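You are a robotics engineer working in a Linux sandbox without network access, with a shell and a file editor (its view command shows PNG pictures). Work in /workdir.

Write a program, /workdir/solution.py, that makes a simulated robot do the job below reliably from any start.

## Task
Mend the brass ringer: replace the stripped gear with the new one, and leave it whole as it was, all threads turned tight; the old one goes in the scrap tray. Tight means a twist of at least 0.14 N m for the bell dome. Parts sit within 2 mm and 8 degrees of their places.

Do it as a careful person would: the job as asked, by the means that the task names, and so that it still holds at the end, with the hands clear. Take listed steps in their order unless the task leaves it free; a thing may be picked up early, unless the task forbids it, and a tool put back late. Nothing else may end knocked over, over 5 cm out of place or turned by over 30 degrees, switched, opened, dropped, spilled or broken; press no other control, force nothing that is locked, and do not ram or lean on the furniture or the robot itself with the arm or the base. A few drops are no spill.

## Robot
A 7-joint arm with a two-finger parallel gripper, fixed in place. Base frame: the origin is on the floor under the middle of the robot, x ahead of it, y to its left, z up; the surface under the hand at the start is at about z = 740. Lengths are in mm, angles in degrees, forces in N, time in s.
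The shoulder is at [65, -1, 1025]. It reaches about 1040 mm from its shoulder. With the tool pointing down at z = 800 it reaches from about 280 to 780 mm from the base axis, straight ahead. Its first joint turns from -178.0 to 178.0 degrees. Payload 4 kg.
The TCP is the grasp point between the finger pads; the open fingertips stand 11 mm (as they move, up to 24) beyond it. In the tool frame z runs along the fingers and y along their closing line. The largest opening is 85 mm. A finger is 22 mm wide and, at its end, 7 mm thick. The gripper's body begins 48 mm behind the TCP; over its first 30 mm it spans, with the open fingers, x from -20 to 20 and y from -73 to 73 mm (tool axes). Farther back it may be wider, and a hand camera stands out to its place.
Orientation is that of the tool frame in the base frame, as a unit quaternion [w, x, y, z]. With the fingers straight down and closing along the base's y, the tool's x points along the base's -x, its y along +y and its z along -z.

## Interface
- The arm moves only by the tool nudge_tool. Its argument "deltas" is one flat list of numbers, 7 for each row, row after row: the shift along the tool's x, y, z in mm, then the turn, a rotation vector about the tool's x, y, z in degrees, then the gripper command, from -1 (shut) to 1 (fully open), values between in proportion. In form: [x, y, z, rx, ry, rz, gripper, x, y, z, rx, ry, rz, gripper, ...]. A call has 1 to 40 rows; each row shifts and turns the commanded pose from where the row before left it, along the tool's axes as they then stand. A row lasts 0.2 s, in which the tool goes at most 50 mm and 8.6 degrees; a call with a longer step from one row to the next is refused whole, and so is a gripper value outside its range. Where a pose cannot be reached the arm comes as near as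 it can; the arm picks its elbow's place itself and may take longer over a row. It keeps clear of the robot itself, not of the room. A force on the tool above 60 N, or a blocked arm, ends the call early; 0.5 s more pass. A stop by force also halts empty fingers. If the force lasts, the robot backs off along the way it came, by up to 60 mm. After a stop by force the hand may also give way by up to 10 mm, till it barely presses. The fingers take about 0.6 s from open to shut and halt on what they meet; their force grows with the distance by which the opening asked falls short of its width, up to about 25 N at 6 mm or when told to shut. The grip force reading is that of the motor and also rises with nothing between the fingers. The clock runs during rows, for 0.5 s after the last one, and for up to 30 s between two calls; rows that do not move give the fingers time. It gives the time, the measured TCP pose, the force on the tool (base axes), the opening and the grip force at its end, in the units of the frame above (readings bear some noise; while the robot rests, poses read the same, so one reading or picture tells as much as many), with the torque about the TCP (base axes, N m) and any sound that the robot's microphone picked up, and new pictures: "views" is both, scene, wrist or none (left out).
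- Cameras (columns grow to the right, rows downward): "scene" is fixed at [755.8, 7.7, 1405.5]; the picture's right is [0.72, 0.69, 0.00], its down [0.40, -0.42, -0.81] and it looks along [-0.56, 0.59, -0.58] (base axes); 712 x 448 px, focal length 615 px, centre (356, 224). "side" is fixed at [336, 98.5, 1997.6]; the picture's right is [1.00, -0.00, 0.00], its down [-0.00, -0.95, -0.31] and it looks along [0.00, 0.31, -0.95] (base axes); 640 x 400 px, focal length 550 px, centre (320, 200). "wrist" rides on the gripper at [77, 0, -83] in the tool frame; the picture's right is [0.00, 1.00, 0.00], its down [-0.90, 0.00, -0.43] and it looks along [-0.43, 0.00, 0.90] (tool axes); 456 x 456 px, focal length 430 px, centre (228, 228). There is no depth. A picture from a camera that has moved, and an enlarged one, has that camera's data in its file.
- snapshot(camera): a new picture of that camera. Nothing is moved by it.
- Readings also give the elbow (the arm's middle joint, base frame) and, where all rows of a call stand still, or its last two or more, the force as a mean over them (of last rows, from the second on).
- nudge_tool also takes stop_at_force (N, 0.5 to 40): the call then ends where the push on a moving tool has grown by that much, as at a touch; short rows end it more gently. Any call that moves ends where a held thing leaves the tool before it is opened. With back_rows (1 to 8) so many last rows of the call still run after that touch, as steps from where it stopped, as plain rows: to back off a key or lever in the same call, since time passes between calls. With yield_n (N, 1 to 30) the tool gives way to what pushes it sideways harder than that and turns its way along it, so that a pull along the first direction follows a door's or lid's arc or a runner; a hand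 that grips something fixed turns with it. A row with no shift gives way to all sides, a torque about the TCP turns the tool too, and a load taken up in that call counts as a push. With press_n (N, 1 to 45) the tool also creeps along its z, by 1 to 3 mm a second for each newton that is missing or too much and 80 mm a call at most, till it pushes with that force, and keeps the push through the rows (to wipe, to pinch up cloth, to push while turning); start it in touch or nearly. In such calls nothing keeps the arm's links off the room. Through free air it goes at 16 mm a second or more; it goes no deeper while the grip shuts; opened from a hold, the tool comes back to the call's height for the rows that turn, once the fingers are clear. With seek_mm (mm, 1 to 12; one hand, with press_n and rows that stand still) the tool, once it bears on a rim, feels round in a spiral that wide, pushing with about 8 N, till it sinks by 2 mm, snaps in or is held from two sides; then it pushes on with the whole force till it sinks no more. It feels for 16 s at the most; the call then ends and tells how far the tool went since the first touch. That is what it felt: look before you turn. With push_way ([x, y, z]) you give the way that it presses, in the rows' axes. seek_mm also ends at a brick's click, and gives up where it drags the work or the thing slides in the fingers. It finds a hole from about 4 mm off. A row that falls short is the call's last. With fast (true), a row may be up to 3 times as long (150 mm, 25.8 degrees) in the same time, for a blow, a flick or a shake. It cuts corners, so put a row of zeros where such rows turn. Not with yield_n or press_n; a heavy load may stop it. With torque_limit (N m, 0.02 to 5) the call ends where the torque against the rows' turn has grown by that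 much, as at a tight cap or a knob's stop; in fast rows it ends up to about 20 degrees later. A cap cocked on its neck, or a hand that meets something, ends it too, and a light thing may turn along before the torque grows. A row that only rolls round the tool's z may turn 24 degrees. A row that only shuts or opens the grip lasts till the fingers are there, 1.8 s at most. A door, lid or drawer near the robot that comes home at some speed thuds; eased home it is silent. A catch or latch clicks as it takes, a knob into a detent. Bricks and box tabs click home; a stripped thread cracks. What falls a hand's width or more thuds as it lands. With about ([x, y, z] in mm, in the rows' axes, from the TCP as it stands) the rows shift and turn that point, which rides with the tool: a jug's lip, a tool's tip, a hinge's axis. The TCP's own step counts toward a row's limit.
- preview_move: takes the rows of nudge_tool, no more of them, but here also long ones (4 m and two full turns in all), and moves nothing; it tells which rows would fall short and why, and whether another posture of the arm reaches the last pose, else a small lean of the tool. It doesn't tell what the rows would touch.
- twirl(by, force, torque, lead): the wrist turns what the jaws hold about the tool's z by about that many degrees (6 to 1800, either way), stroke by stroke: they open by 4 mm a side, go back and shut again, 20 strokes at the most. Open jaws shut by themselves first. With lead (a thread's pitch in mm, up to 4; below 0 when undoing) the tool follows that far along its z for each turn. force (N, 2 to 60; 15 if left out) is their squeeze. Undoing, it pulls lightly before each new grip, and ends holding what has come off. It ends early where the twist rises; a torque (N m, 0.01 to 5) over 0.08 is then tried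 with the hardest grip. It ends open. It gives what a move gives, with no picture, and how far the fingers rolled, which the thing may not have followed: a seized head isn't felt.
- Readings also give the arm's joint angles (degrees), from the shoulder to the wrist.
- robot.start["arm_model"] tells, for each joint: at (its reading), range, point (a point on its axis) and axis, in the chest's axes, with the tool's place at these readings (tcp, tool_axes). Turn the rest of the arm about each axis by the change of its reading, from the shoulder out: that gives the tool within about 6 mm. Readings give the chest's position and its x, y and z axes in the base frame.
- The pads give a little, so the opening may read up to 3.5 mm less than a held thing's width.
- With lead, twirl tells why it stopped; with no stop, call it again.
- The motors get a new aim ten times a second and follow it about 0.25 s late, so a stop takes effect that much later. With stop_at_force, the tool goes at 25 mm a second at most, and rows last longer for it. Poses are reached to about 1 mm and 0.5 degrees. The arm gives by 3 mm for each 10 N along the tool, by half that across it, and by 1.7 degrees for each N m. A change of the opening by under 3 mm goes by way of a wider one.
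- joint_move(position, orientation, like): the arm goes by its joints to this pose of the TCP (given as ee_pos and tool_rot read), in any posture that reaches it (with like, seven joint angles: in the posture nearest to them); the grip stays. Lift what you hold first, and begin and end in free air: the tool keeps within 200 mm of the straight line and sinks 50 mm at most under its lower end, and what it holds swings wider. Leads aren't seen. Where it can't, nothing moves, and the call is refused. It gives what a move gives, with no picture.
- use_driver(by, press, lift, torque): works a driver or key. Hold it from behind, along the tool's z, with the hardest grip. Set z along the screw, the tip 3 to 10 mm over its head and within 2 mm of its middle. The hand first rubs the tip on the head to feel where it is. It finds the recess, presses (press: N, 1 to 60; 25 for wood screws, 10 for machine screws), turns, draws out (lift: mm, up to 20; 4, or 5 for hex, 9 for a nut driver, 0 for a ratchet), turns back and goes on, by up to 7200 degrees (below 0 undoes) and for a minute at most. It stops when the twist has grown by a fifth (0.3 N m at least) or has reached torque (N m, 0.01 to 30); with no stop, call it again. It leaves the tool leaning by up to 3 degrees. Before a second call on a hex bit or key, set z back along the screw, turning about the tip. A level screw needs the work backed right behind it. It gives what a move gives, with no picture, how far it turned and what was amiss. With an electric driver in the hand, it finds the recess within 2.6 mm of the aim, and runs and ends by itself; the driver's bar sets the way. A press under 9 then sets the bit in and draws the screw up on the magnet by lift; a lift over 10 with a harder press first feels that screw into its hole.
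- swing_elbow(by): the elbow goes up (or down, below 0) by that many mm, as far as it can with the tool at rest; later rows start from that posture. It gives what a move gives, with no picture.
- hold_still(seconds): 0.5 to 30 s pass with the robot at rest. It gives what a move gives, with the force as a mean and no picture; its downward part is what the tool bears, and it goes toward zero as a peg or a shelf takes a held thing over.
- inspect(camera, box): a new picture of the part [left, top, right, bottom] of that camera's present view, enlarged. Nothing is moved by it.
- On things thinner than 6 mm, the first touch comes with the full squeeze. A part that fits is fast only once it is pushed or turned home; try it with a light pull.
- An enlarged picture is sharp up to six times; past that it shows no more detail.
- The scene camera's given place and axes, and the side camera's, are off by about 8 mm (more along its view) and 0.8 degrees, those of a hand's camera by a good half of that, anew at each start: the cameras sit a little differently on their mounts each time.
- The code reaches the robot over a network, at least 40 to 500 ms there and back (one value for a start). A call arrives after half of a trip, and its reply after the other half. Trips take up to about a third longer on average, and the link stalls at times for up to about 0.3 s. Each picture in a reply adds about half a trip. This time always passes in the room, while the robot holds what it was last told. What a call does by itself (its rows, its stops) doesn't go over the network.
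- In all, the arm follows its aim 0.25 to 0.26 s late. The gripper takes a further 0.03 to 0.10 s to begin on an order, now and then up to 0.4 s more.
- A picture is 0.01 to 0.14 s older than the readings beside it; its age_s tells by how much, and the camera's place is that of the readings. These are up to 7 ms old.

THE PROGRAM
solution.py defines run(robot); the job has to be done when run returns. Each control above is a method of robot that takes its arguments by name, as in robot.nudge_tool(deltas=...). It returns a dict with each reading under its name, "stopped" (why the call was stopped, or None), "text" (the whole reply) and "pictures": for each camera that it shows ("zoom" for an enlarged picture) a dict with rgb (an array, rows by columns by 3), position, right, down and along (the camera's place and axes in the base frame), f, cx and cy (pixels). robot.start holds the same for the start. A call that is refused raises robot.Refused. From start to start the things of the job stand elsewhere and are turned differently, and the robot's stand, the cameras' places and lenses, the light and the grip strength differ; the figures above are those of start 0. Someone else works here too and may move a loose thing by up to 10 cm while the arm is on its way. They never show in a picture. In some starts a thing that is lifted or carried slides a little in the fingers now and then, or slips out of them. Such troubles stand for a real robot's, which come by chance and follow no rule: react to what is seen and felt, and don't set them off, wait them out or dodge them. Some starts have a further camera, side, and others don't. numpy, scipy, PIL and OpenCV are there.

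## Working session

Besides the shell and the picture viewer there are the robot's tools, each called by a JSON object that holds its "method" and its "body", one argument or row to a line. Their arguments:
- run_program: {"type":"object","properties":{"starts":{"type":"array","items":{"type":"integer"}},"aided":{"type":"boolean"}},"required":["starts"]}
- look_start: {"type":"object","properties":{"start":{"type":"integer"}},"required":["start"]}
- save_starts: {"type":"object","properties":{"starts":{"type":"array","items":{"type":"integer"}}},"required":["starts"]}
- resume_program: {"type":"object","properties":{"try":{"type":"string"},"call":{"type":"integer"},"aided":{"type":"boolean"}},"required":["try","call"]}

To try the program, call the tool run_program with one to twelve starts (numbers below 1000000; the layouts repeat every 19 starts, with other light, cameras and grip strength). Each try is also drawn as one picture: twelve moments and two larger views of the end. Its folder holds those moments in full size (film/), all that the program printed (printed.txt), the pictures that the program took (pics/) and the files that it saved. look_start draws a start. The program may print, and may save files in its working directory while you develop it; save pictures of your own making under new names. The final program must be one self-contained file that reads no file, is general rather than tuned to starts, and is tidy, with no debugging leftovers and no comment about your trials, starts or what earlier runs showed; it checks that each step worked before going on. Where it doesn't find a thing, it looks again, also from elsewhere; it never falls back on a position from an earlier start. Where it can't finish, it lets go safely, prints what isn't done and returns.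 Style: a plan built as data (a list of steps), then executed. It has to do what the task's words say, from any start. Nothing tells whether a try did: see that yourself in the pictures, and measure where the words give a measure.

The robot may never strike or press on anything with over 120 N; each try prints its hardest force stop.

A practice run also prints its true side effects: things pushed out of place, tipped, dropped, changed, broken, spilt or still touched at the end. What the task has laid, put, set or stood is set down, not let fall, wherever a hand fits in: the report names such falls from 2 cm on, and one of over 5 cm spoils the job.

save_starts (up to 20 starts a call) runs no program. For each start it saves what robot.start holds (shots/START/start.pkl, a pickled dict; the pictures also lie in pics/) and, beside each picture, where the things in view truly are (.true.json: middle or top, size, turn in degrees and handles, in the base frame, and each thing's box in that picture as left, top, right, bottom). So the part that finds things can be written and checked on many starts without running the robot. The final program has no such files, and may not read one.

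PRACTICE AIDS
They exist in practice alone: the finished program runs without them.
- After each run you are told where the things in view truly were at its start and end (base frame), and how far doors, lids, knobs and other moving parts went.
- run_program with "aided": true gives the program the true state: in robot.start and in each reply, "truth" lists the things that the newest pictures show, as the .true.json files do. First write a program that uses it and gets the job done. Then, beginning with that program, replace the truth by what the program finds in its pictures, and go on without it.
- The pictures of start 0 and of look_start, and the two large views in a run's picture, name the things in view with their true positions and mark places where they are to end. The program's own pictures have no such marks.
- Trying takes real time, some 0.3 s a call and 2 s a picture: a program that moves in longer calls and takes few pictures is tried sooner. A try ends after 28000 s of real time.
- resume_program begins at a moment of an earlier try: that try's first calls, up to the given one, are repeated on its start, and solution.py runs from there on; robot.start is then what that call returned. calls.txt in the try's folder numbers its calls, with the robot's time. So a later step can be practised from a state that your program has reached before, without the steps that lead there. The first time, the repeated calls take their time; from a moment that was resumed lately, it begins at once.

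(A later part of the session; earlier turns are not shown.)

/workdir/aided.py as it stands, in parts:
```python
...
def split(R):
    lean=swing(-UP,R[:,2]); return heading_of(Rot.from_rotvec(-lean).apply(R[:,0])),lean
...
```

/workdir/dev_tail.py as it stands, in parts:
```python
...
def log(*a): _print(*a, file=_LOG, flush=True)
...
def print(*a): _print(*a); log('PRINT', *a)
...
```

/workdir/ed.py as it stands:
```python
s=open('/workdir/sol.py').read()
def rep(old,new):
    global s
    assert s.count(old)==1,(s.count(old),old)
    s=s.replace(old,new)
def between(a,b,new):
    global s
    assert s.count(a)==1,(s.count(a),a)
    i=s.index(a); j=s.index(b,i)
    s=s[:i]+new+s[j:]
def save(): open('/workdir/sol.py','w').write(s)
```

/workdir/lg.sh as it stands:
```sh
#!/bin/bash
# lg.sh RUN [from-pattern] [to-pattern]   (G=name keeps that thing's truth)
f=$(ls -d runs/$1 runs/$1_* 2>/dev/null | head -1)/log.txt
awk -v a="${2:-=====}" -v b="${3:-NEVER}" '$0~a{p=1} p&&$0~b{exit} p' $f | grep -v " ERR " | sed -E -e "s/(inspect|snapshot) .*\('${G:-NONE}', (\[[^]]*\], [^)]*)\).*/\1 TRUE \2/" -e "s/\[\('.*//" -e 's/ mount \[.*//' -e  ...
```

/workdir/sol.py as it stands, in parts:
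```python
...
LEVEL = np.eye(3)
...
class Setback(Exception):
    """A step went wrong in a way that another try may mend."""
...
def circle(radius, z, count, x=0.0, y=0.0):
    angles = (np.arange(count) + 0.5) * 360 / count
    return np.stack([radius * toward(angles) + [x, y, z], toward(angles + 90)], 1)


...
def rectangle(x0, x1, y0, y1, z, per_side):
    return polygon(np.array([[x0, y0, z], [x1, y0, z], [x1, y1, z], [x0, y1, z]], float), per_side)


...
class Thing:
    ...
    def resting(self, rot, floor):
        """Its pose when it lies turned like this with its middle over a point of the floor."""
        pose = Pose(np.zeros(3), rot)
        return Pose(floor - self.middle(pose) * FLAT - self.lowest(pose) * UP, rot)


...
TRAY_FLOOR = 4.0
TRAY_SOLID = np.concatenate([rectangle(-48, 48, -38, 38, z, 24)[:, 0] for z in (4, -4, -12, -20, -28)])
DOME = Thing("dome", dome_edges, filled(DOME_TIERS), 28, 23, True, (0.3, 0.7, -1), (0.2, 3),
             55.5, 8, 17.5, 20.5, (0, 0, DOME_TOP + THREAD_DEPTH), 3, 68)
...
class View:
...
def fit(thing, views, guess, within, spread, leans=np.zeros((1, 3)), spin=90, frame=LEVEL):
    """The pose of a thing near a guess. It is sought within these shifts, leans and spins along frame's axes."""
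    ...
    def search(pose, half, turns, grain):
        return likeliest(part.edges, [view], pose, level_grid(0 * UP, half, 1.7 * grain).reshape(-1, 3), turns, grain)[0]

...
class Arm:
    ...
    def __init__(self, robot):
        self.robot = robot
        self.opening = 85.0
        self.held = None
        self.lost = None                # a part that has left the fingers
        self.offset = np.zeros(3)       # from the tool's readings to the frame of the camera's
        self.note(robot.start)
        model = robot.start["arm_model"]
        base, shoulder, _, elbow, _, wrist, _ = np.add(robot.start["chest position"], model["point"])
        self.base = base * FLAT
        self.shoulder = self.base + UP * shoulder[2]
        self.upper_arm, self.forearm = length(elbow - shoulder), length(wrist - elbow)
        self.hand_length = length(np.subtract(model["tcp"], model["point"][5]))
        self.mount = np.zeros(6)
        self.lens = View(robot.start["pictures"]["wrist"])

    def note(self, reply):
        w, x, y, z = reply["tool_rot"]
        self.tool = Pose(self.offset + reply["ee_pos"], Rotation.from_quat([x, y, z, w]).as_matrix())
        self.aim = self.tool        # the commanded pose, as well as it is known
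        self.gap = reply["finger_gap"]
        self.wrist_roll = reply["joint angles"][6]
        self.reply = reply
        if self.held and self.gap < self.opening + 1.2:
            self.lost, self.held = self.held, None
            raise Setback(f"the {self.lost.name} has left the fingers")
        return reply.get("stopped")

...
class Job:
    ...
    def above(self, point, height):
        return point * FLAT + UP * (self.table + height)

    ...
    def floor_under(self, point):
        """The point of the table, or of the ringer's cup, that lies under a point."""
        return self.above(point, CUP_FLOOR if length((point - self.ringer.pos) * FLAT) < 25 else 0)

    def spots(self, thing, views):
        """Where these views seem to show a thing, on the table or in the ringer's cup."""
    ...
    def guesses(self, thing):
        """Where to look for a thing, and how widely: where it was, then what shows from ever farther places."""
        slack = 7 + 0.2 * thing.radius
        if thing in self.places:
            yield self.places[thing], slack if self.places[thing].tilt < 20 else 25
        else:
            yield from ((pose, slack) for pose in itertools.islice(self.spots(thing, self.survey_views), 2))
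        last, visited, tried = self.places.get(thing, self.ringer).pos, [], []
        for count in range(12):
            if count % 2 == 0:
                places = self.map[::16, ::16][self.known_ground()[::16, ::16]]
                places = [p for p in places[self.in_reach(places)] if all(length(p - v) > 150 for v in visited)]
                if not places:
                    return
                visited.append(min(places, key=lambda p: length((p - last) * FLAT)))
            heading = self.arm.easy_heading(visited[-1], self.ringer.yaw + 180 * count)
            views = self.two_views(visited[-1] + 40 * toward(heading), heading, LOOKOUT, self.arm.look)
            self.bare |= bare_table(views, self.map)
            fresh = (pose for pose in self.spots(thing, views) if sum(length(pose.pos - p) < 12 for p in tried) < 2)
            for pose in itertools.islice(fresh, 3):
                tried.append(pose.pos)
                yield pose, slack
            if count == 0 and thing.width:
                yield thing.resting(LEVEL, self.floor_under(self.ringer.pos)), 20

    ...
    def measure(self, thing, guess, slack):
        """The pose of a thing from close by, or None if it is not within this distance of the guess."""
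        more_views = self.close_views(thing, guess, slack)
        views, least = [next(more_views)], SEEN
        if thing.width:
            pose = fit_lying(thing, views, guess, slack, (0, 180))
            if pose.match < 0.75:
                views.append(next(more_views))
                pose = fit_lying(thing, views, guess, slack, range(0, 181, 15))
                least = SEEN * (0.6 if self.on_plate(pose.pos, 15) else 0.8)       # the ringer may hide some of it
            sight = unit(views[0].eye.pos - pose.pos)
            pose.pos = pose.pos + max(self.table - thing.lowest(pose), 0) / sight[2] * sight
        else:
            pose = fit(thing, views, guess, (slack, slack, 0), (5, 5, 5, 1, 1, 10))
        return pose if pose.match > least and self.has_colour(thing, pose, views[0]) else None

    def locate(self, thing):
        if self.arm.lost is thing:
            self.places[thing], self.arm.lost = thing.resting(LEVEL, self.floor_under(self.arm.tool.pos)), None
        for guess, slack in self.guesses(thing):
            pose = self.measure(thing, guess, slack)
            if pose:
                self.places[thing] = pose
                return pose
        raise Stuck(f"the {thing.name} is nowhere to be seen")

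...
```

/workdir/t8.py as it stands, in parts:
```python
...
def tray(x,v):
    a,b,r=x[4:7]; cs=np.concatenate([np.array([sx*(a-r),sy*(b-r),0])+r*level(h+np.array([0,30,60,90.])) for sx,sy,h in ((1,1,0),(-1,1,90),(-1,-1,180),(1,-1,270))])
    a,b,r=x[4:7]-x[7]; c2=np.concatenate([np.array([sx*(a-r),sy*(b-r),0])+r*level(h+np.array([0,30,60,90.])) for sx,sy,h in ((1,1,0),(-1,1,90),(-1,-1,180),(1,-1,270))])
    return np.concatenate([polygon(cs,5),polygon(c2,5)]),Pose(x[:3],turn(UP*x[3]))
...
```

View /workdir/runs/044_start100/film.png

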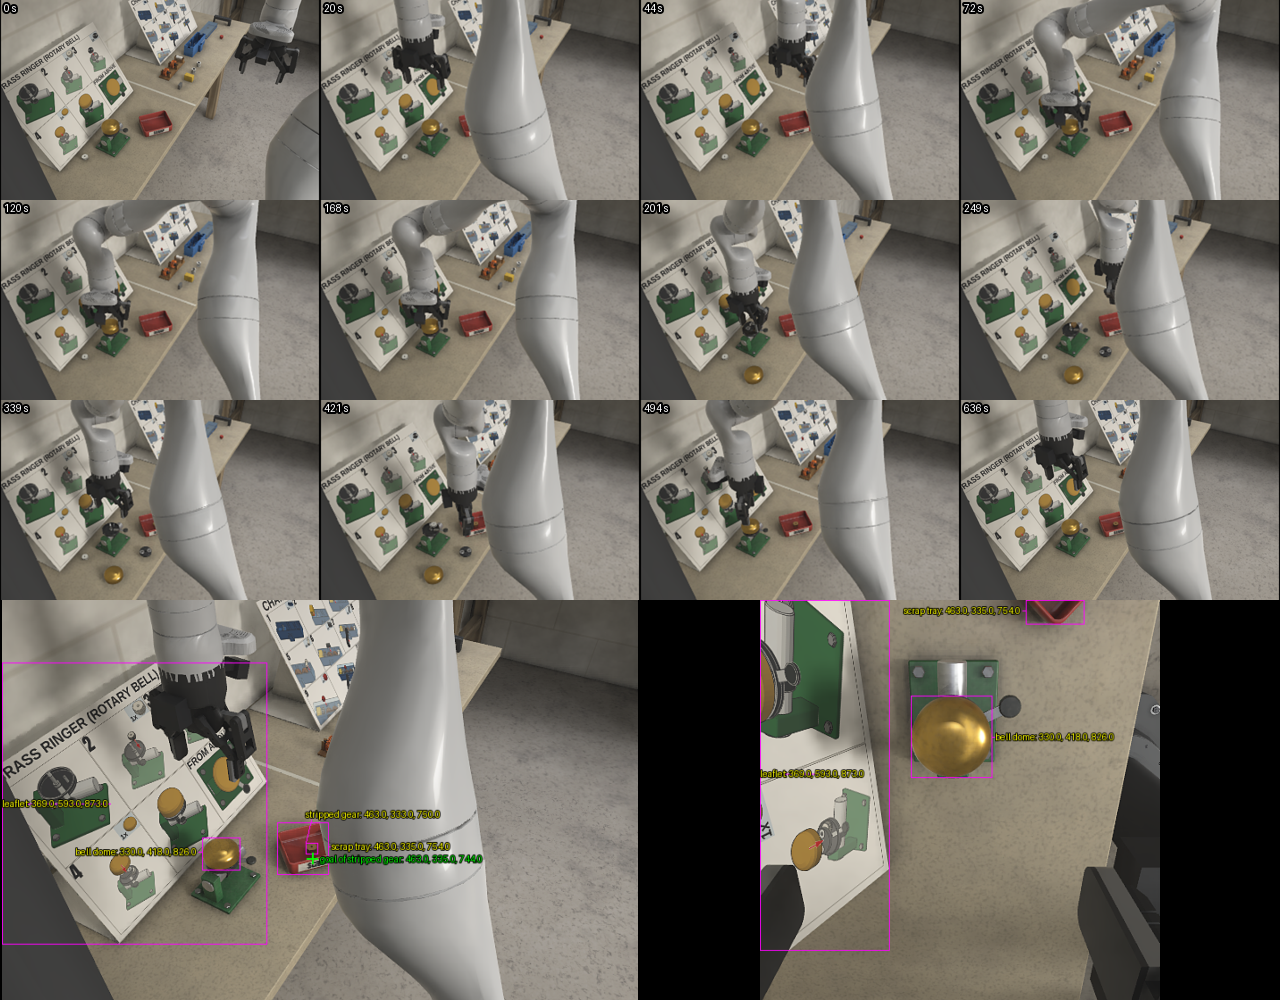

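```bash
cd /workdir && cat > /tmp/e.py <<'EOF'
import sys; sys.path.insert(0,'/workdir')
from ed import *
rep("""        self.lost = None                # a part that has left the fingers
""", """        self.lost = {}                  # where parts have left the fingers
""")
rep("""            self.lost, self.held = self.held, None
            raise Setback(f"the {self.lost.name} has left the fingers")
""", """            part, self.held = self.held, None
            self.lost[part] = self.tool.pos
            raise Setback(f"the {part.name} has left the fingers")
""")
rep('''        """Where to look for a thing, and how widely: where it was, then what shows from ever farther places."""
        slack = 7 + 0.2 * thing.radius
        if thing in self.places:
''', '''        """Where to look for a thing, and how widely: where it fell or was, then what shows from farther off."""
        slack = 7 + 0.2 * thing.radius
        last, visited, tried = self.places.get(thing, self.ringer).pos, [], []
        if thing in self.arm.lost:
            last = self.arm.lost.pop(thing)
            yield thing.resting(LEVEL, self.floor_under(last)), slack
        if thing in self.places:
''')
rep("""        last, visited, tried = self.places.get(thing, self.ringer).pos, [], []
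        for count in range(12):""", """        for count in range(12):""")
rep("""        if self.arm.lost is thing:
            self.places[thing], self.arm.lost = thing.resting(LEVEL, self.floor_under(self.arm.tool.pos)), None
""", "")
save()
EOF
python3 /tmp/e.py; ls runs/044_start100/pics | head -40; cat sh2.py; cat shots/5/pics/*scene*.true.json 2>/dev/null | python3 -c "
import json,sys
for t in json.load(sys.stdin):
    if 'tray' in t['name']: print(t)"
```

```text
000_scene.json
000_scene.png
000_side.json
000_side.png
000_wrist.json
000_wrist.png
001_scene.json
001_scene.png
002_side.json
002_side.png
006_zoom.json
006_zoom.png
008_zoom.json
008_zoom.png
011_wrist.json
011_wrist.png
013_wrist.json
013_wrist.png
016_wrist.json
016_wrist.png
018_wrist.json
018_wrist.png
021_wrist.json
021_wrist.png
024_wrist.json
024_wrist.png
027_zoom.json
027_zoom.png
029_zoom.json
029_zoom.png
085_zoom.json
085_zoom.png
090_zoom.json
090_zoom.png
101_zoom.json
101_zoom.png
104_zoom.json
104_zoom.png
109_zoom.json
109_zoom.png
"""sh2.py RUN out.png [size] [indices]: contact sheet of the zoom pictures"""
import sys,glob,cv2,numpy as np
fs=sorted(glob.glob(f'runs/{sys.argv[1]}/pics/*zoom.png'),key=lambda f:int(f.split('/')[-1].split('_')[0]))
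size=int(sys.argv[3]) if len(sys.argv)>3 else 400
idx=[int(a) for a in sys.argv[4:]] or range(len(fs))
ims=[]
for i in idx:
    im=cv2.resize(cv2.imread(fs[i]),(size,size),interpolation=cv2.INTER_AREA); cv2.putText(im,str(i),(5,20),0,0.7,(0,0,255),2); ims.append(im)
k=min(1600//size,len(ims))
while len(ims)%k: ims.append(ims[0]*0)
cv2.imwrite(sys.argv[2],np.vstack([np.hstack(ims[i:i+k]) for i in range(0,len(ims),k)]))Traceback (most recent call last):
  File "<string>", line 4, in <module>
    if 'tray' in t['name']: print(t)
                 ~^^^^^^^^
TypeError: string indices must be integers, not 'str'
```

```bash
cd /workdir && python3 - <<'EOF'
import cv2, numpy as np, glob, json
a=cv2.imread('runs/044_start100/pics/027_zoom.png'); b=cv2.imread('runs/044_start100/pics/000_scene.png')
t=json.load(open(glob.glob('shots/5/pics/*scene*.true.json')[0])); print(str(t)[:900])
x=cv2.imread('runs/044_start100/pics/001_scene.png')
c=cv2.resize(x[235:325,300:400],(500,450),interpolation=cv2.INTER_CUBIC)
cv2.imwrite('v/tray.png',np.hstack([cv2.resize(a,(450,450)),c]))
EOF
```

```text
{'time_s': 0.0, 'things': [{'name': 'new gear', 'centre': [238.0, 457.0, 746.0], 'size': [17.0, 16.0, 12.0], 'yaw': -73.0, 'tilt': 0, 'foot_top_z': [740.0, 752.0]}, {'name': 'bell dome', 'centre': [330.0, 418.0, 826.0], 'size': [56.0, 56.0, 23.0], 'yaw': 0.0, 'tilt': 0, 'foot_top_z': [814.0, 837.0], 'box': [371, 180, 410, 213]}, {'name': 'scrap tray', 'top': [463.0, 335.0, 744.0], 'size': [90.0, 70.0], 'yaw': -42.0}, {'name': 'scrap tray', 'centre': [463.0, 335.0, 754.0], 'size': [100.0, 80.0, 28.0], 'yaw': -42.0, 'tilt': 0, 'foot_top_z': [740.0, 768.0], 'box': [357, 275, 426, 352]}, {'name': 'leaflet', 'centre': [369.0, 593.0, 873.0], 'size': [420.0, 193.0, 265.0], 'yaw': 2.0, 'tilt': 0, 'foot_top_z':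 [740.0, 1005.0], 'box': [369, 0, 692, 325]}, {'name': 'swarf magnet', 'centre': [695.0, 353.0, 751.0], 'size': [24.0, 10.0, 22.0], 'yaw': 0.0, 'tilt': 0, 'foot_top_z': [740.0, 762.0], 'box
```

View /workdir/v/tray.png

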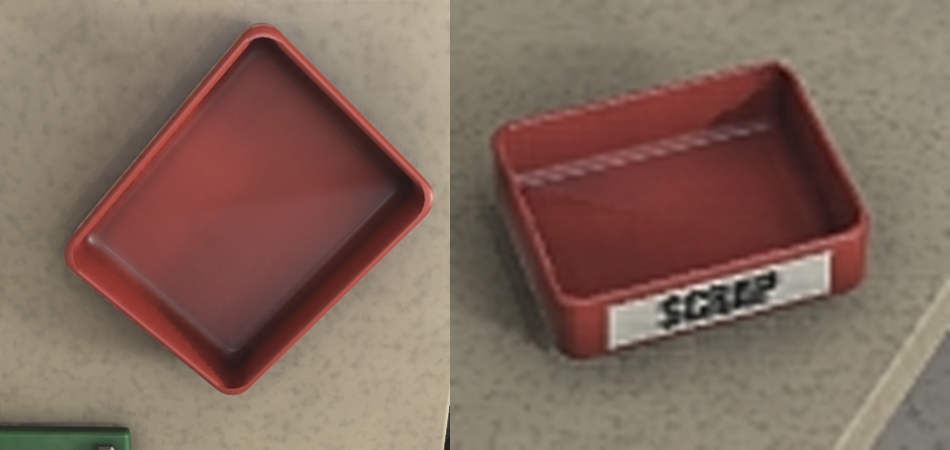

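```bash
cd /workdir && cat > /tmp/e.py <<'EOF'
import sys; sys.path.insert(0,'/workdir')
from ed import *
rep("""TRAY_SOLID = np.concatenate([rectangle(-48, 48, -38, 38, z, 24)[:, 0] for z in (4, -4, -12, -20, -28)])
""", """TRAY_SOLID = np.concatenate([rectangle(-x, x, -y, y, z, 20)[:, 0] for x, y in ((45.5, 35.5), (49.5, 39.5))
                             for z in (0, -8, -16, -24)])
""")
rep("""            pose = fit(thing, views, guess, (slack, slack, 0), (5, 5, 5, 1, 1, 10))
""", """            pose = fit(thing, views, guess, (slack, slack, 0), (5, 5, 5, 1, 1, 10))
            pose.pos = self.above(pose.pos, thing.height)
""")
save()
EOF
python3 /tmp/e.py; awk 'length>120 {print FILENAME": "FNR": "length}' sol.py; python3 -m pyflakes sol.py 2>&1 | head; cat sol.py dev_tail.py > solution.py
```

```text
sol.py: 515: 121
sol.py: 536: 122
sol.py: 599: 127
sol.py: 716: 122
sol.py: 732: 127
sol.py: 776: 122
sol.py: 919: 128
sol.py: 1096: 121
sol.py: 1203: 124
sol.py: 1262: 128
sol.py: 1380: 128
python3.13: No module named pyflakes
```

{"method": "run_program", "body": {
  "starts": [106,107,108,109,110,111,112,113,114,115,116,117],
  "aided": true
}}

```text
start 106: the program ran to its end; ended at 609 s after 228 calls; force stops 0; side effects: none; picture: runs/045_start106/film.png
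truly, at the start (base frame, mm): new gear middle [386.0, 495.0, 746.0], turned 116.0 degrees; bell dome middle [380.0, 568.0, 826.0], turned 0.0 degrees; scrap tray top [562.0, 560.0, 744.0], turned 123.0 degrees; leaflet middle [398.0, 744.0, 873.0], turned 1.0 degrees; scrap tray middle [562.0, 560.0, 754.0], turned 123.0 degrees
truly, at the end (base frame, mm): new gear middle [396.0, 568.0, 812.0], turned 122.0 degrees; bell dome middle [380.0, 568.0, 826.0], turned 62.0 degrees; stripped gear middle [563.0, 560.0, 750.0], turned 14.0 degrees; scrap tray top [562.0, 560.0, 744.0], turned 123.0 degrees; leaflet middle [398.0, 744.0, 873.0], turned 1.0 degrees; scrap tray middle [562.0, 560.0, 754.0], turned 123.0 degrees; swarf magnet middle [745.0, 503.0, 751.0], turned 0.0 degrees
fit the new gear: the new gear is no longer where it was
The ringer is mended.

start 107: the program ran to its end; ended at 511 s after 208 calls; force stops 0; side effects: none; picture: runs/045_start107/film.png
truly, at the start (base frame, mm): new gear middle [310.0, 332.0, 746.0], turned -142.0 degrees; bell dome middle [330.0, 418.0, 826.0], turned 0.0 degrees; scrap tray top [535.0, 383.0, 744.0], turned 0.0 degrees; leaflet middle [344.0, 572.0, 873.0], turned -1.0 degrees; scrap tray middle [535.0, 383.0, 754.0], turned 0.0 degrees
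truly, at the end (base frame, mm): new gear middle [346.0, 418.0, 812.0], turned -142.0 degrees; bell dome middle [330.0, 418.0, 826.0], turned 22.0 degrees; stripped gear middle [534.0, 384.0, 750.0], turned -75.0 degrees; scrap tray top [535.0, 383.0, 744.0], turned 0.0 degrees; leaflet middle [344.0, 572.0, 873.0], turned -1.0 degrees; scrap tray middle [535.0, 383.0, 754.0], turned 0.0 degrees; swarf magnet middle [695.0, 353.0, 751.0], turned 0.0 degrees
put the dome on and screw it tight: the dome has shifted in the fingers
The ringer is mended.

start 108: the program ran to its end; ended at 479 s after 188 calls; force stops 0; side effects: none; picture: runs/045_start108/film.png
truly, at the start (base frame, mm): new gear middle [322.0, 368.0, 746.0], turned -74.0 degrees; bell dome middle [280.0, 468.0, 826.0], turned 0.0 degrees; scrap tray top [418.0, 400.0, 744.0], turned 80.0 degrees; scrap tray middle [418.0, 400.0, 754.0], turned 80.0 degrees
truly, at the end (base frame, mm): new gear middle [296.0, 468.0, 812.0], turned -59.0 degrees; bell dome middle [280.0, 468.0, 826.0], turned 59.0 degrees; stripped gear middle [418.0, 400.0, 750.0], turned -15.0 degrees; scrap tray top [418.0, 400.0, 744.0], turned 80.0 degrees; leaflet middle [279.0, 626.0, 873.0], turned -3.0 degrees; scrap tray middle [418.0, 400.0, 754.0], turned 80.0 degrees; swarf magnet middle [645.0, 403.0, 751.0], turned 0.0 degrees
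The ringer is mended.

start 109: the program ran to its end; ended at 516 s after 211 calls; force stops 0; side effects: none; picture: runs/045_start109/film.png
truly, at the start (base frame, mm): new gear middle [362.0, 298.0, 746.0], turned 59.0 degrees; bell dome middle [330.0, 418.0, 826.0], turned 0.0 degrees; scrap tray top [535.0, 383.0, 744.0], turned 0.0 degrees; scrap tray middle [535.0, 383.0, 754.0], turned 0.0 degrees; leaflet middle [306.0, 589.0, 873.0], turned 1.0 degrees
truly, at the end (base frame, mm): new gear middle [346.0, 418.0, 812.0], turned 58.0 degrees; bell dome middle [330.0, 418.0, 826.0], turned 41.0 degrees; stripped gear middle [535.0, 384.0, 750.0], turned -75.0 degrees; scrap tray top [535.0, 383.0, 744.0], turned 0.0 degrees; leaflet middle [306.0, 589.0, 873.0], turned 1.0 degrees; scrap tray middle [535.0, 383.0, 754.0], turned 0.0 degrees; swarf magnet middle [695.0, 353.0, 751.0], turned 0.0 degrees
fit the new gear: the new gear is no longer where it was
The ringer is mended.

start 110: the program ran to its end; ended at 500 s after 192 calls; force stops 0; side effects: none; picture: runs/045_start110/film.png
truly, at the start (base frame, mm): new gear middle [423.0, 487.0, 746.0], turned -149.0 degrees; bell dome middle [330.0, 568.0, 826.0], turned 0.0 degrees; scrap tray top [537.0, 570.0, 744.0], turned -171.0 degrees
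truly, at the end (base frame, mm): new gear middle [346.0, 568.0, 812.0], turned -148.0 degrees; bell dome middle [330.0, 568.0, 826.0], turned 61.0 degrees; stripped gear middle [536.0, 572.0, 750.0], turned -90.0 degrees; scrap tray top [537.0, 570.0, 744.0], turned -171.0 degrees; leaflet middle [334.0, 744.0, 873.0], turned -2.0 degrees; scrap tray middle [537.0, 570.0, 754.0], turned -171.0 degrees; swarf magnet middle [695.0, 503.0, 751.0], turned 0.0 degrees
The ringer is mended.

start 111: the program ran to its end; ended at 491 s after 193 calls; force stops 0; side effects: none; picture: runs/045_start111/film.png
truly, at the start (base frame, mm): new gear middle [425.0, 397.0, 746.0], turned 11.0 degrees; bell dome middle [330.0, 468.0, 826.0], turned 0.0 degrees; scrap tray top [535.0, 433.0, 744.0], turned 0.0 degrees; scrap tray middle [535.0, 433.0, 754.0], turned 0.0 degrees; swarf magnet middle [695.0, 403.0, 751.0], turned 0.0 degrees; wiper pad middle [760.0, 393.0, 754.0], turned 0.0 degrees; brush wheel middle [734.0, 488.0, 765.0], turned 0.0 degrees
truly, at the end (base frame, mm): new gear middle [346.0, 468.0, 812.0], turned 7.0 degrees; bell dome middle [330.0, 468.0, 826.0], turned 68.0 degrees; stripped gear middle [534.0, 434.0, 750.0], turned -75.0 degrees; scrap tray top [535.0, 433.0, 744.0], turned 0.0 degrees; leaflet middle [271.0, 627.0, 873.0], turned -2.0 degrees; scrap tray middle [535.0, 433.0, 754.0], turned 0.0 degrees
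The ringer is mended.

start 112: the program ran to its end; ended at 958 s after 308 calls; force stops 0; side effects: none; picture: runs/045_start112/film.png
truly, at the start (base frame, mm): new gear middle [363.0, -618.0, 746.0], turned 179.0 degrees; bell dome middle [522.0, -423.0, 826.0], turned -135.0 degrees; scrap tray top [382.0, -451.0, 744.0], turned -79.0 degrees
truly, at the end (base frame, mm): new gear middle [511.0, -434.0, 812.0], turned -6.0 degrees; bell dome middle [522.0, -423.0, 826.0], turned 126.0 degrees; stripped gear middle [382.0, -450.0, 750.0], turned -150.0 degrees; scrap tray top [382.0, -451.0, 744.0], turned -79.0 degrees; leaflet middle [649.0, -538.0, 873.0], turned -138.0 degrees; scrap tray middle [382.0, -451.0, 754.0], turned -79.0 degrees; swarf magnet middle [218.0, -635.0, 751.0], turned -135.0 degrees
fit the new gear: the new gear is no longer where it was
put the dome on and screw it tight: the dome has left the fingers
put the dome on and screw it tight: the dome has left the fingers
put the dome on and screw it tight: the dome is no longer where it was
The ringer is mended.

start 113: the program ran to its end; ended at 582 s after 207 calls; force stops 0; side effects: none; picture: runs/045_start113/film.png
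truly, at the start (base frame, mm): new gear middle [168.0, 388.0, 746.0], turned -95.0 degrees; bell dome middle [230.0, 468.0, 826.0], turned 0.0 degrees; scrap tray top [406.0, 461.0, 744.0], turned -115.0 degrees
truly, at the end (base frame, mm): new gear middle [245.0, 468.0, 812.0], turned -95.0 degrees; bell dome middle [230.0, 468.0, 826.0], turned 84.0 degrees; stripped gear middle [405.0, 460.0, 750.0], turned -15.0 degrees; scrap tray top [406.0, 461.0, 744.0], turned -115.0 degrees; leaflet middle [230.0, 644.0, 873.0], turned 0.0 degrees; scrap tray middle [406.0, 461.0, 754.0], turned -115.0 degrees; swarf magnet middle [595.0, 403.0, 751.0], turned 0.0 degrees
put the dome on and screw it tight: the dome is no longer where it was
The ringer is mended.

start 114: the program ran to its end; ended at 491 s after 188 calls; force stops 0; side effects: none; picture: runs/045_start114/film.png
truly, at the start (base frame, mm): new gear middle [302.0, 490.0, 746.0], turned 43.0 degrees; bell dome middle [280.0, 568.0, 826.0], turned 0.0 degrees; scrap tray top [485.0, 533.0, 744.0], turned 0.0 degrees
truly, at the end (base frame, mm): new gear middle [296.0, 568.0, 812.0], turned 117.0 degrees; bell dome middle [280.0, 568.0, 826.0], turned 67.0 degrees; stripped gear middle [486.0, 535.0, 750.0], turned -75.0 degrees; scrap tray top [485.0, 533.0, 744.0], turned 0.0 degrees; leaflet middle [293.0, 744.0, 873.0], turned -1.0 degrees; scrap tray middle [485.0, 533.0, 754.0], turned 0.0 degrees; swarf magnet middle [645.0, 503.0, 751.0], turned 0.0 degrees
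The ringer is mended.

start 115: the program ran to its end; ended at 673 s after 227 calls; force stops 0; side effects: none; picture: runs/045_start115/film.png
truly, at the start (base frame, mm): new gear middle [297.0, 423.0, 747.0], turned 2.0 degrees; bell dome middle [330.0, 468.0, 826.0], turned 0.0 degrees; scrap tray top [475.0, 483.0, 744.0], turned -6.0 degrees; scrap tray middle [475.0, 483.0, 754.0], turned -6.0 degrees
truly, at the end (base frame, mm): new gear middle [346.0, 468.0, 812.0], turned 33.0 degrees; bell dome middle [330.0, 468.0, 826.0], turned 50.0 degrees; stripped gear middle [478.0, 483.0, 750.0], turned -75.0 degrees; scrap tray top [475.0, 483.0, 744.0], turned -6.0 degrees; leaflet middle [330.0, 644.0, 873.0], turned 0.0 degrees; scrap tray middle [475.0, 483.0, 754.0], turned -6.0 degrees; swarf magnet middle [695.0, 403.0, 751.0], turned 0.0 degrees
The ringer is mended.

start 116: the program ran to its end; ended at 508 s after 208 calls; force stops 0; side effects: none; picture: runs/045_start116/film.png
truly, at the start (base frame, mm): new gear middle [290.0, 506.0, 746.0], turned -176.0 degrees; bell dome middle [280.0, 568.0, 826.0], turned 0.0 degrees; scrap tray top [428.0, 499.0, 744.0], turned 84.0 degrees; scrap tray middle [428.0, 499.0, 754.0], turned 84.0 degrees; swarf magnet middle [645.0, 503.0, 751.0], turned 0.0 degrees
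truly, at the end (base frame, mm): new gear middle [296.0, 568.0, 812.0], turned -176.0 degrees; bell dome middle [280.0, 568.0, 826.0], turned 37.0 degrees; stripped gear middle [426.0, 499.0, 750.0], turned -15.0 degrees; scrap tray top [428.0, 499.0, 744.0], turned 84.0 degrees; leaflet middle [219.0, 733.0, 873.0], turned 4.0 degrees; scrap tray middle [428.0, 499.0, 754.0], turned 84.0 degrees; swarf magnet middle [645.0, 503.0, 751.0], turned 0.0 degrees
The ringer is mended.

start 117: the program ran to its end; ended at 520 s after 189 calls; force stops 0; side effects: none; picture: runs/045_start117/film.png
truly, at the start (base frame, mm): new gear middle [271.0, 391.0, 746.0], turned -52.0 degrees; bell dome middle [330.0, 418.0, 826.0], turned 0.0 degrees; scrap tray top [427.0, 355.0, 744.0], turned -34.0 degrees; scrap tray middle [427.0, 355.0, 754.0], turned -34.0 degrees; leaflet middle [398.0, 576.0, 873.0], turned 1.0 degrees; swarf magnet middle [695.0, 353.0, 751.0], turned 0.0 degrees; brush wheel middle [734.0, 438.0, 765.0], turned 0.0 degrees; wiper pad middle [760.0, 343.0, 754.0], turned 0.0 degrees; brush wheel middle [802.0, 438.0, 765.0], turned 0.0 degrees; brush stand middle [793.0, 438.0, 754.0], turned 0.0 degrees; side brush middle [820.0, 348.0, 750.0], turned 0.0 degrees
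truly, at the end (base frame, mm): new gear middle [346.0, 418.0, 812.0], turned 110.0 degrees; bell dome middle [330.0, 418.0, 826.0], turned 68.0 degrees; stripped gear middle [428.0, 355.0, 750.0], turned 30.0 degrees; scrap tray top [427.0, 355.0, 744.0], turned -34.0 degrees; leaflet middle [398.0, 576.0, 873.0], turned 1.0 degrees; scrap tray middle [427.0, 355.0, 754.0], turned -34.0 degrees; swarf magnet middle [695.0, 353.0, 751.0], turned 0.0 degrees
The ringer is mended.
```

```bash
cd /workdir && G="bell dome" W=170 ./lg.sh 045_start112 "put the dome on" "take the hand" | grep -v -E "^fit dome .*tilt (0|180).0 to (0|-90) x 0.0> ->" | head -130
```

```text
===== put the dome on and screw it tight 191
  #192 573.0 nudge 4  [522.1, -297.0, 883.5] F [0.8, -0.3, -0.1] gap 49.8 j7 -82.6 j3 35.0  
  #193 inspect TRUE [522.0, -298.0, 752.0], 0, -79.0
fit_lying dome -> <[ 522.06 -296.79  762.  ] tilt 0.9 to -39 x 0.3 m 0.94> 0.4s
measure  dome -> <[ 521.61 -297.27  763.73] tilt 0.9 to -39 x 0.3 m 0.94> 
choose_grasp  dome -> <[ 521.4  -297.1   763.05] tilt 180.0 to 0 x -134.8> 
  #194 576.1 nudge 2  [522.0, -297.5, 883.1] F [-0.3, 0.2, 0.6] gap 68.1 j7 -82.5 j3 35.0  
  #195 577.0 nudge 1  [521.8, -298.2, 883.1] F [0.1, -0.1, -0.6] gap 68.1 j7 -82.5 j3 35.0  
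  #196 578.5 nudge 3  [521.0, -298.2, 830.9] F [0.5, -0.3, -0.1] gap 68.1 j7 -80.6 j3 33.2  
  #197 581.2 nudge 9 {sf: 6} [521.2, -297.4, 790.4] F [-1.3, -0.5, 0.1] gap 68.1 j7 -79.2 j3 31.6  
  #198 inspect TRUE [522.0, -298.0, 752.0], 0, -79.0
fit dome  <[ 521.61 -297.27  763.73] tilt 0.9 to -39 x 0.3 m 0.94> -> <[ 521.78 -296.85  763.37] tilt 0.9 to -39 x 0.4 m 0.85> 0.2s
  #199 584.4 nudge 9 {sf: 4} [521.6, -297.5, 761.9] F [0.1, -0.1, 0.7] gap 68.1 j7 -78.3 j3 30.3  
  #200 586.2 nudge 2  [521.7, -297.5, 761.8] F [0.5, -0.2, 0.2] gap 55.5 j7 -78.3 j3 30.3  
held_squarely  dome -> True 
  #201 590.0 nudge 12  [522.8, -379.0, 862.5] F [0.0, -0.7, 0.7] gap 47.7 j7 -78.2 j3 33.5  STOP 11: the held thing left the tool; the commanded pose is now the measured 
PRINT put the dome on and screw it tight: the dome has left the fingers
  #202 592.5 nudge 9  [524.1, -376.4, 885.5] F [0.3, -0.2, 0.6] gap 47.7 j7 -92.4 j3 37.3  
  #203 594.1 swing 0 {'by': 200} [524.0, -377.1, 885.0] F [-0.1, -0.1, 0.3] gap 47.7 j7 -100.7 j3 19.6  
  #204 inspect TRUE [604.0, -436.0, 759.0], 143, 143.0
fit_lying dome -> <[ 512.77 -387.48  762.64] tilt 1.0 to -51 x -0.1 m 0.12> 0.4s
  #205 601.9 nudge 32  [522.3, -379.1, 884.9] F [-0.3, -0.1, -0.5] gap 47.7 j7 125.4 j3 -38.7  
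  #206 603.7 swing 0 {'by': 200} [522.6, -379.2, 885.2] F [1.0, 0.7, 0.2] gap 47.7 j7 136.2 j3 -16.4  
  #207 inspect TRUE [604.0, -436.0, 759.0], 143, 143.0
fit_lying dome -> <[ 530.86 -388.77  783.82] tilt 63.4 to -25 x 18.5 m 0.17> 8.0s
measure  dome -> None 
  #208 618.9 nudge 31  [522.2, -297.5, 885.2] F [0.1, -0.1, 0.6] gap 47.7 j7 -78.5 j3 42.1  
  #209 620.9 swing 0 {'by': 200} [521.7, -298.0, 885.2] F [0.3, 0.3, -0.1] gap 47.7 j7 -93.0 j3 15.6  
  #210 inspect TRUE [604.0, -436.0, 759.0], 143, 143.0
fit_lying dome -> <[ 531.32 -293.85  763.1 ] tilt 0.2 to 73 x -0.1 m 0.03> 0.4s
  #211 624.3 nudge 10  [521.8, -298.1, 885.7] F [0.7, -0.2, 1.1] gap 47.7 j7 -28.0 j3 -2.3  
  #212 inspect TRUE [604.0, -436.0, 759.0], 143, 143.0
fit_lying dome -> <[ 523.73 -292.02  758.9 ] tilt 81.4 to 107 x 13.9 m 0.05> 7.2s
measure  dome -> None 
  #213 636.2 nudge 16  [522.8, -431.4, 1001.1] F [0.4, 0.5, 0.1] gap 47.7 j7 -87.4 j3 14.1  
  #214 snapshot TRUE [604.0, -436.0, 759.0], 143, 143.0
  #215 637.8 nudge 3  [465.5, -374.2, 1001.0] F [-1.2, 0.0, 0.4] gap 47.7 j7 -85.9 j3 14.7  
  #216 snapshot TRUE [604.0, -436.0, 759.0], 143, 143.0
  #217 641.0 nudge 5  [598.0, -429.1, 884.6] F [-0.5, -0.4, -0.4] gap 47.7 j7 -92.6 j3 12.6  
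  #218 inspect TRUE [604.0, -436.0, 759.0], 143, 143.0
fit_lying dome -> <[ 606.82 -429.82  761.93] tilt 2.9 to 142 x 0.0 m 0.50> 0.4s
  #219 644.4 nudge 10  [597.9, -428.6, 884.6] F [-0.1, -0.2, 0.3] gap 47.7 j7 -20.3 j3 2.2  
  #220 inspect TRUE [604.0, -436.0, 759.0], 143, 143.0
fit_lying dome -> <[ 608.48 -439.79  749.19] tilt 143.7 to -48 x 57.5 m 0.79> 9.6s
measure  dome -> <[ 608.48 -439.79  749.19] tilt 143.7 to -48 x 57.5 m 0.79> 
choose_grasp  dome -> <[ 596.28 -424.06  778.81] tilt 152.4 to -127 x -14.3> 
  #221 659.1 nudge 2  [598.0, -428.4, 884.5] F [0.3, 1.0, -0.1] gap 67.6 j7 -20.4 j3 2.2  
  #222 662.0 nudge 10  [610.0, -393.9, 884.6] F [-0.4, 0.0, 0.3] gap 67.6 j7 12.3 j3 8.2  
  #223 663.1 nudge 2  [615.3, -399.2, 840.8] F [0.3, 0.1, -0.2] gap 67.6 j7 10.9 j3 8.3  
  #224 666.4 nudge 9 {sf: 6} [603.5, -414.6, 804.3] F [0.3, -0.1, -0.3] gap 67.6 j7 10.2 j3 8.5  
  #225 inspect TRUE [604.0, -436.0, 759.0], 143, 143.0
fit dome  <[ 608.48 -439.79  749.19] tilt 143.7 to -48 x 57.5 m 0.79> -> <[ 608.07 -440.01  749.41] tilt 143.7 to -48 x 57.2 m 0.90> 0.2s
  #226 669.5 nudge 9 {sf: 4} [595.4, -424.9, 778.2] F [-0.1, -0.2, -0.3] gap 67.6 j7 9.8 j3 8.6  
  #227 671.3 nudge 2  [595.5, -424.7, 778.2] F [-0.2, 0.4, 0.7] gap 55.1 j7 9.8 j3 8.6  
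held_squarely  dome -> False 
free_spot  dome -> [ 570.58 -277.74  739.62] 
choose_setting  dome -> <[ 571.63 -276.7   774.95] tilt 140.0 to -135 x 45.2> 
  #228 676.3 nudge 15  [571.5, -277.1, 812.1] F [-0.7, -0.4, -0.1] gap 55.1 j7 49.0 j3 0.8  
  #229 679.6 nudge 15 {sf: 3} [572.1, -277.1, 775.7] F [0.3, 0.4, 0.6] gap 55.1 j7 47.3 j3 1.0  STOP 13
  #230 680.9 hold_ 0 {'seconds': 0.5} [571.7, -278.0, 775.7] F [0.5, 1.2, 0.5] gap 55.1 j7 47.4 j3 1.0  
  #231 682.2 nudge 2  [571.7, -278.2, 775.7] F [-0.4, 0.0, 0.1] gap 67.9 j7 47.3 j3 1.0  
  #232 685.9 nudge 11  [604.7, -246.0, 884.7] F [-1.3, 0.4, 0.2] gap 67.9 j7 54.1 j3 1.3  
  #233 692.2 nudge 28  [569.8, -278.1, 884.6] F [-0.1, 0.0, 0.4] gap 67.9 j7 -92.6 j3 25.9  
  #234 inspect TRUE [571.0, -279.0, 752.0], 180, -171.0
fit_lying dome -> <[ 570.81 -277.94  739.86] tilt 179.6 to -162 x 0.4 m 0.92> 0.3s
measure  dome -> <[ 570.69 -278.07  740.38] tilt 179.6 to -162 x 0.4 m 0.92> 
choose_grasp  dome -> <[ 572.87 -265.02  762.63] tilt 109.8 to -99 x -98.0> 
  #235 694.9 nudge 2  [570.3, -277.9, 884.8] F [-0.4, 0.3, -0.1] gap 67.9 j7 -92.5 j3 25.9  
  #236 698.4 nudge 14  [583.6, -200.3, 884.5] F [-0.5, 0.5, 0.8] gap 67.9 j7 -115.6 j3 51.2  
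  #237 700.0 nudge 4  [582.4, -202.1, 784.7] F [0.5, 0.1, 0.4] gap 67.9 j7 -121.5 j3 48.6  
  #238 702.5 nudge 9 {sf: 6} [576.2, -239.5, 771.7] F [0.4, 0.9, -0.5] gap 67.9 j7 -121.8 j3 49.4  
  #239 inspect TRUE [571.0, -279.0, 752.0], 180, -171.0
fit dome  <[ 570.69 -278.07  740.38] tilt 179.6 to -162 x 0.4 m 0.92> -> <[ 570.76 -278.5   740.51] tilt 179.6 to -164 x -0.1 m 0.90> 0.2s
  #240 705.6 nudge 9 {sf: 4} [572.4, -266.0, 762.4] F [0.4, 0.2, -0.1] gap 67.9 j7 -123.0 j3 49.1  
  #241 707.4 nudge 2  [572.4, -265.8, 762.5] F [0.8, -0.2, -0.1] gap 55.6 j7 -123.0 j3 49.1  
held_squarely  dome -> False 
free_spot  dome -> [ 570.58 -277.74  739.62] 
choose_setting  dome -> <[ 556.39 -285.99  793.27] tilt 125.0 to 30 x -149.8> 
  #242 715.7 nudge 30  [556.2, -286.8, 823.7] F [0.0, 1.1, 0.1] gap 55.6 j7 -86.5 j3 -57.9  
  #243 719.2 nudge 14 {sf: 3} [555.7, -286.4, 787.0] F [1.0, -0.5, -0.2] gap 55.6 j7 -83.7 j3 -56.2  
  #244 720.6 nudge 2  [555.6, -286.5, 787.2] F [-0.6, 0.4, 0.2] gap 67.7 j7 -83.7 j3 -56.2  
  #245 723.7 nudge 12  [506.3, -315.1, 885.4] F [0.3, 0.6, -0.7] gap 67.7 j7 -88.0 j3 -61.0  
  #246 726.4 nudge 9  [570.3, -278.4, 885.8] F [-0.8, 0.2, -0.9] gap 67.7 j7 -119.8 j3 -27.0  
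  #247 inspect TRUE [548.0, -294.0, 752.0], 0, 105.0
fit_lying dome -> <[ 547.55 -293.26  762.1 ] tilt 0.7 to -95 x 0.7 m 0.89> 0.5s
measure  dome -> <[ 547.32 -293.57  763.65] tilt 0.7 to -95 x 0.7 m 0.89> 
choose_grasp  dome -> <[ 547.34 -293.36  762.98] tilt 180.0 to 0 x -134.8> 
  #248 729.4 nudge 2  [570.0, -278.2, 885.4] F [-0.6, 1.5, -0.1] gap 67.7 j7 -119.8 j3 -27.0  
  #249 730.3 nudge 1  [548.0, -293.5, 885.7] F [-0.1, -0.3, 1.1] gap 67.7 j7 -117.7 j3 -26.9  
  #250 731.7 nudge 3  [546.8, -294.5, 832.6] F [-0.8, -0.1, 0.2] gap 67.7 j7 -119.4 j3 -26.0  
  #251 734.2 nudge 9 {sf: 6} [546.7, -295.5, 790.1] F [-1.0, -0.4, -0.2] gap 67.7 j7 -119.9 j3 -24.0  
  #252 inspect TRUE [548.0, -294.0, 752.0], 0, 105.0
fit dome  <[ 547.32 -293.57  763.65] tilt 0.7 to -95 x 0.7 m 0.89> -> <[ 547.54 -293.46  763.39] tilt 0.7 to -95 x 0.7 m 0.83> 0.2s
  #253 737.3 nudge 9 {sf: 4} [547.7, -294.3, 761.3] F [0.9, -0.1, 0.2] gap 67.7 j7 -121.1 j3 -23.7  
  #254 738.2 nudge 1  [547.7, -294.8, 762.8] F [-0.5, -0.1, -0.1] gap 67.7 j7 -121.1 j3 -23.7  
  #255 740.0 nudge 2  [547.6, -294.8, 762.5] F [0.1, -0.9, 0.1] gap 55.5 j7 -121.1 j3 -23.7  
held_squarely  dome -> True 
  #256 743.3 nudge 14  [544.0, -324.6, 825.8] F [0.8, -0.1, 0.7] gap 47.6 j7 -116.1 j3 -25.1  STOP 9: the held thing left the tool; the commanded pose is now the measured
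PRINT put the dome on and screw it tight: the dome has left the fingers
  #257 745.8 nudge 9  [543.7, -323.4, 884.1] F [0.7, -0.1, 0.2] gap 47.6 j7 -114.8 j3 -26.7  
  #258 inspect TRUE [538.0, -297.0, 752.0], 0, 119.0
fit_lying dome -> <[ 536.19 -312.39  762.44] tilt 1.1 to -12 x -0.1 m 0.07> 0.5s
  #259 749.4 nudge 10  [543.9, -324.7, 883.4] F [-0.3, -0.4, 1.4] gap 47.6 j7 -48.0 j3 -43.9  
  #260 751.5 swing 0 {'by': 200} [543.8, -324.3, 883.2] F [0.3, 0.6, -0.8] gap 47.6 j7 -30.6 j3 -9.5  
  #261 inspect TRUE [538.0, -297.0, 752.0], 0, 119.0
fit_lying dome -> <[ 536.01 -312.6   763.99] tilt 41.6 to -106 x -3.5 m 0.46> 8.2s
measure  dome -> <[ 533.27 -316.58  776.07] tilt 41.6 to -106 x -3.5 m 0.46> 
choose_grasp  dome -> <[ 533.41 -313.5   776.81] tilt 148.0 to 69 x 90.8> 
  #262 762.5 nudge 2  [543.8, -324.3, 883.1] F [0.3, -0.4, 0.1] gap 68.0 j7 -30.6 j3 -9.6  
  #263 767.8 nudge 23  [520.2, -349.1, 885.3] F [-0.7, -0.4, -0.1] gap 68.0 j7 119.6 j3 -55.8  
  #264 768.9 nudge 2  [520.1, -349.0, 836.5] F [-0.2, -0.3, -0.6] gap 68.0 j7 121.0 j3 -54.3  
  #265 771.5 nudge 9 {sf: 6} [527.8, -327.7, 800.2] F [-0.9, 0.5, -0.8] gap 68.0 j7 120.0 j3 -53.3  
  #266 inspect TRUE [538.0, -297.0, 752.0], 0, 119.0
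fit dome  <[ 533.27 -316.58  776.07] tilt 41.6 to -106 x -3.5 m 0.46> -> <[ 534.73 -314.75  776.06] tilt 41.6 to -107 x -4.0 m 0.22> 0.2s
PRINT put the dome on and screw it tight: the dome is no longer where it was
  #267 780.7 nudge 40  [534.6, -312.0, 885.5] F [-0.2, -0.6, -0.7] gap 68.0 j7 -89.5 j3 7.7  
  #268 781.6 nudge 1  [534.9, -310.1, 886.2] F [-1.0, -0.3, -0.1] gap 68.0 j7 -96.1 j3 10.0  
  #269 inspect TRUE [538.0, -297.0, 752.0], 0, 119.0
fit_lying dome -> <[ 537.3  -295.68  762.68] tilt 1.5 to 73 x 0.6 m 0.93> 0.4s
measure  dome -> <[ 536.94 -296.14  764.01] tilt 1.5 to 73 x 0.6 m 0.93> 
choose_grasp  dome -> <[ 536.81 -296.57  763.34] tilt 180.0 to 0 x -134.8> 
  #270 784.5 nudge 2  [534.7, -310.3, 885.1] F [-0.2, -0.5, 0.9] gap 68.0 j7 -96.1 j3 9.9  
  #271 785.4 nudge 1  [535.9, -297.4, 884.7] F [-0.4, 0.1, -0.3] gap 68.0 j7 -97.2 j3 10.1  
  #272 786.8 nudge 3  [536.8, -298.3, 833.5] F [-0.2, -0.4, 0.5] gap 68.0 j7 -97.3 j3 8.4  
  #273 789.3 nudge 9 {sf: 6} [535.9, -297.7, 790.0] F [-0.2, 0.5, 1.1] gap 68.0 j7 -96.6 j3 8.3  
  #274 inspect TRUE [538.0, -297.0, 752.0], 0, 119.0
fit dome  <[ 536.94 -296.14  764.01] tilt 1.5 to 73 x 0.6 m 0.93> -> <[ 537.76 -295.86  763.45] tilt 1.5 to 73 x 0.4 m 0.88> 0.2s
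  #275 792.4 nudge 9 {sf: 4} [537.3, -296.9, 762.1] F [0.4, 0.6, -0.2] gap 68.0 j7 -96.3 j3 8.2  
  #276 794.2 nudge 2  [537.1, -296.8, 762.2] F [0.5, 0.2, -0.3] gap 55.7 j7 -96.3 j3 8.2  
held_squarely  dome -> True 
```

```bash
cd /workdir && cat > /tmp/m.py <<'EOF'
import glob,re,pickle,numpy as np,cv2
ims=[]
for d in sorted(glob.glob('runs/04[45]_*')):
    st=pickle.load(open(d+'/state.pkl','rb')); pos,rot=st['ringer']; bare=st['state']['bare']
    L=open(d+'/log.txt').read()
    sp=[np.array([float(v) for v in m.split()]) for m in re.findall(r'free_spot  \w+ -> \[([^]]*)\]',L)][:2]
    ng=np.array([float(v) for v in re.search(r'measure  new gear -> <\[([^]]*)\]',L).group(1).split()])
    tr=np.array([float(v) for v in re.search(r'measure  scrap tray -> <\[([^]]*)\]',L).group(1).split()])
    yaw=np.degrees(np.arctan2(rot[1,0],rot[0,0]))
    im=cv2.cvtColor((bare*160).astype(np.uint8),cv2.COLOR_GRAY2BGR)
    px=lambda p:(int(p[0]-pos[0]+480),int(p[1]-pos[1]+480))
    for p,r,c in zip(sp+[ng,tr,pos],(28,19,9,45,28),((0,200,255),(255,0,0),(255,255,255),(0,0,255),(0,255,0))): cv2.circle(im,px(p),r,c,3)
    M=cv2.getRotationMatrix2D((480,480),yaw,1); im=cv2.warpAffine(im,M,(960,960))[::-1][330:730,200:760]
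    im=cv2.resize(im,(308,220),interpolation=cv2.INTER_AREA); cv2.putText(im,d[-3:],(5,20),0,0.6,(0,255,255),2); ims.append(im)
while len(ims)%5: ims.append(ims[0]*0)
cv2.imwrite('v/spots.png',np.vstack([np.hstack(ims[i:i+5]) for i in range(0,len(ims),5)]))
EOF
python3 /tmp/m.py
```

```text
(no output)
```

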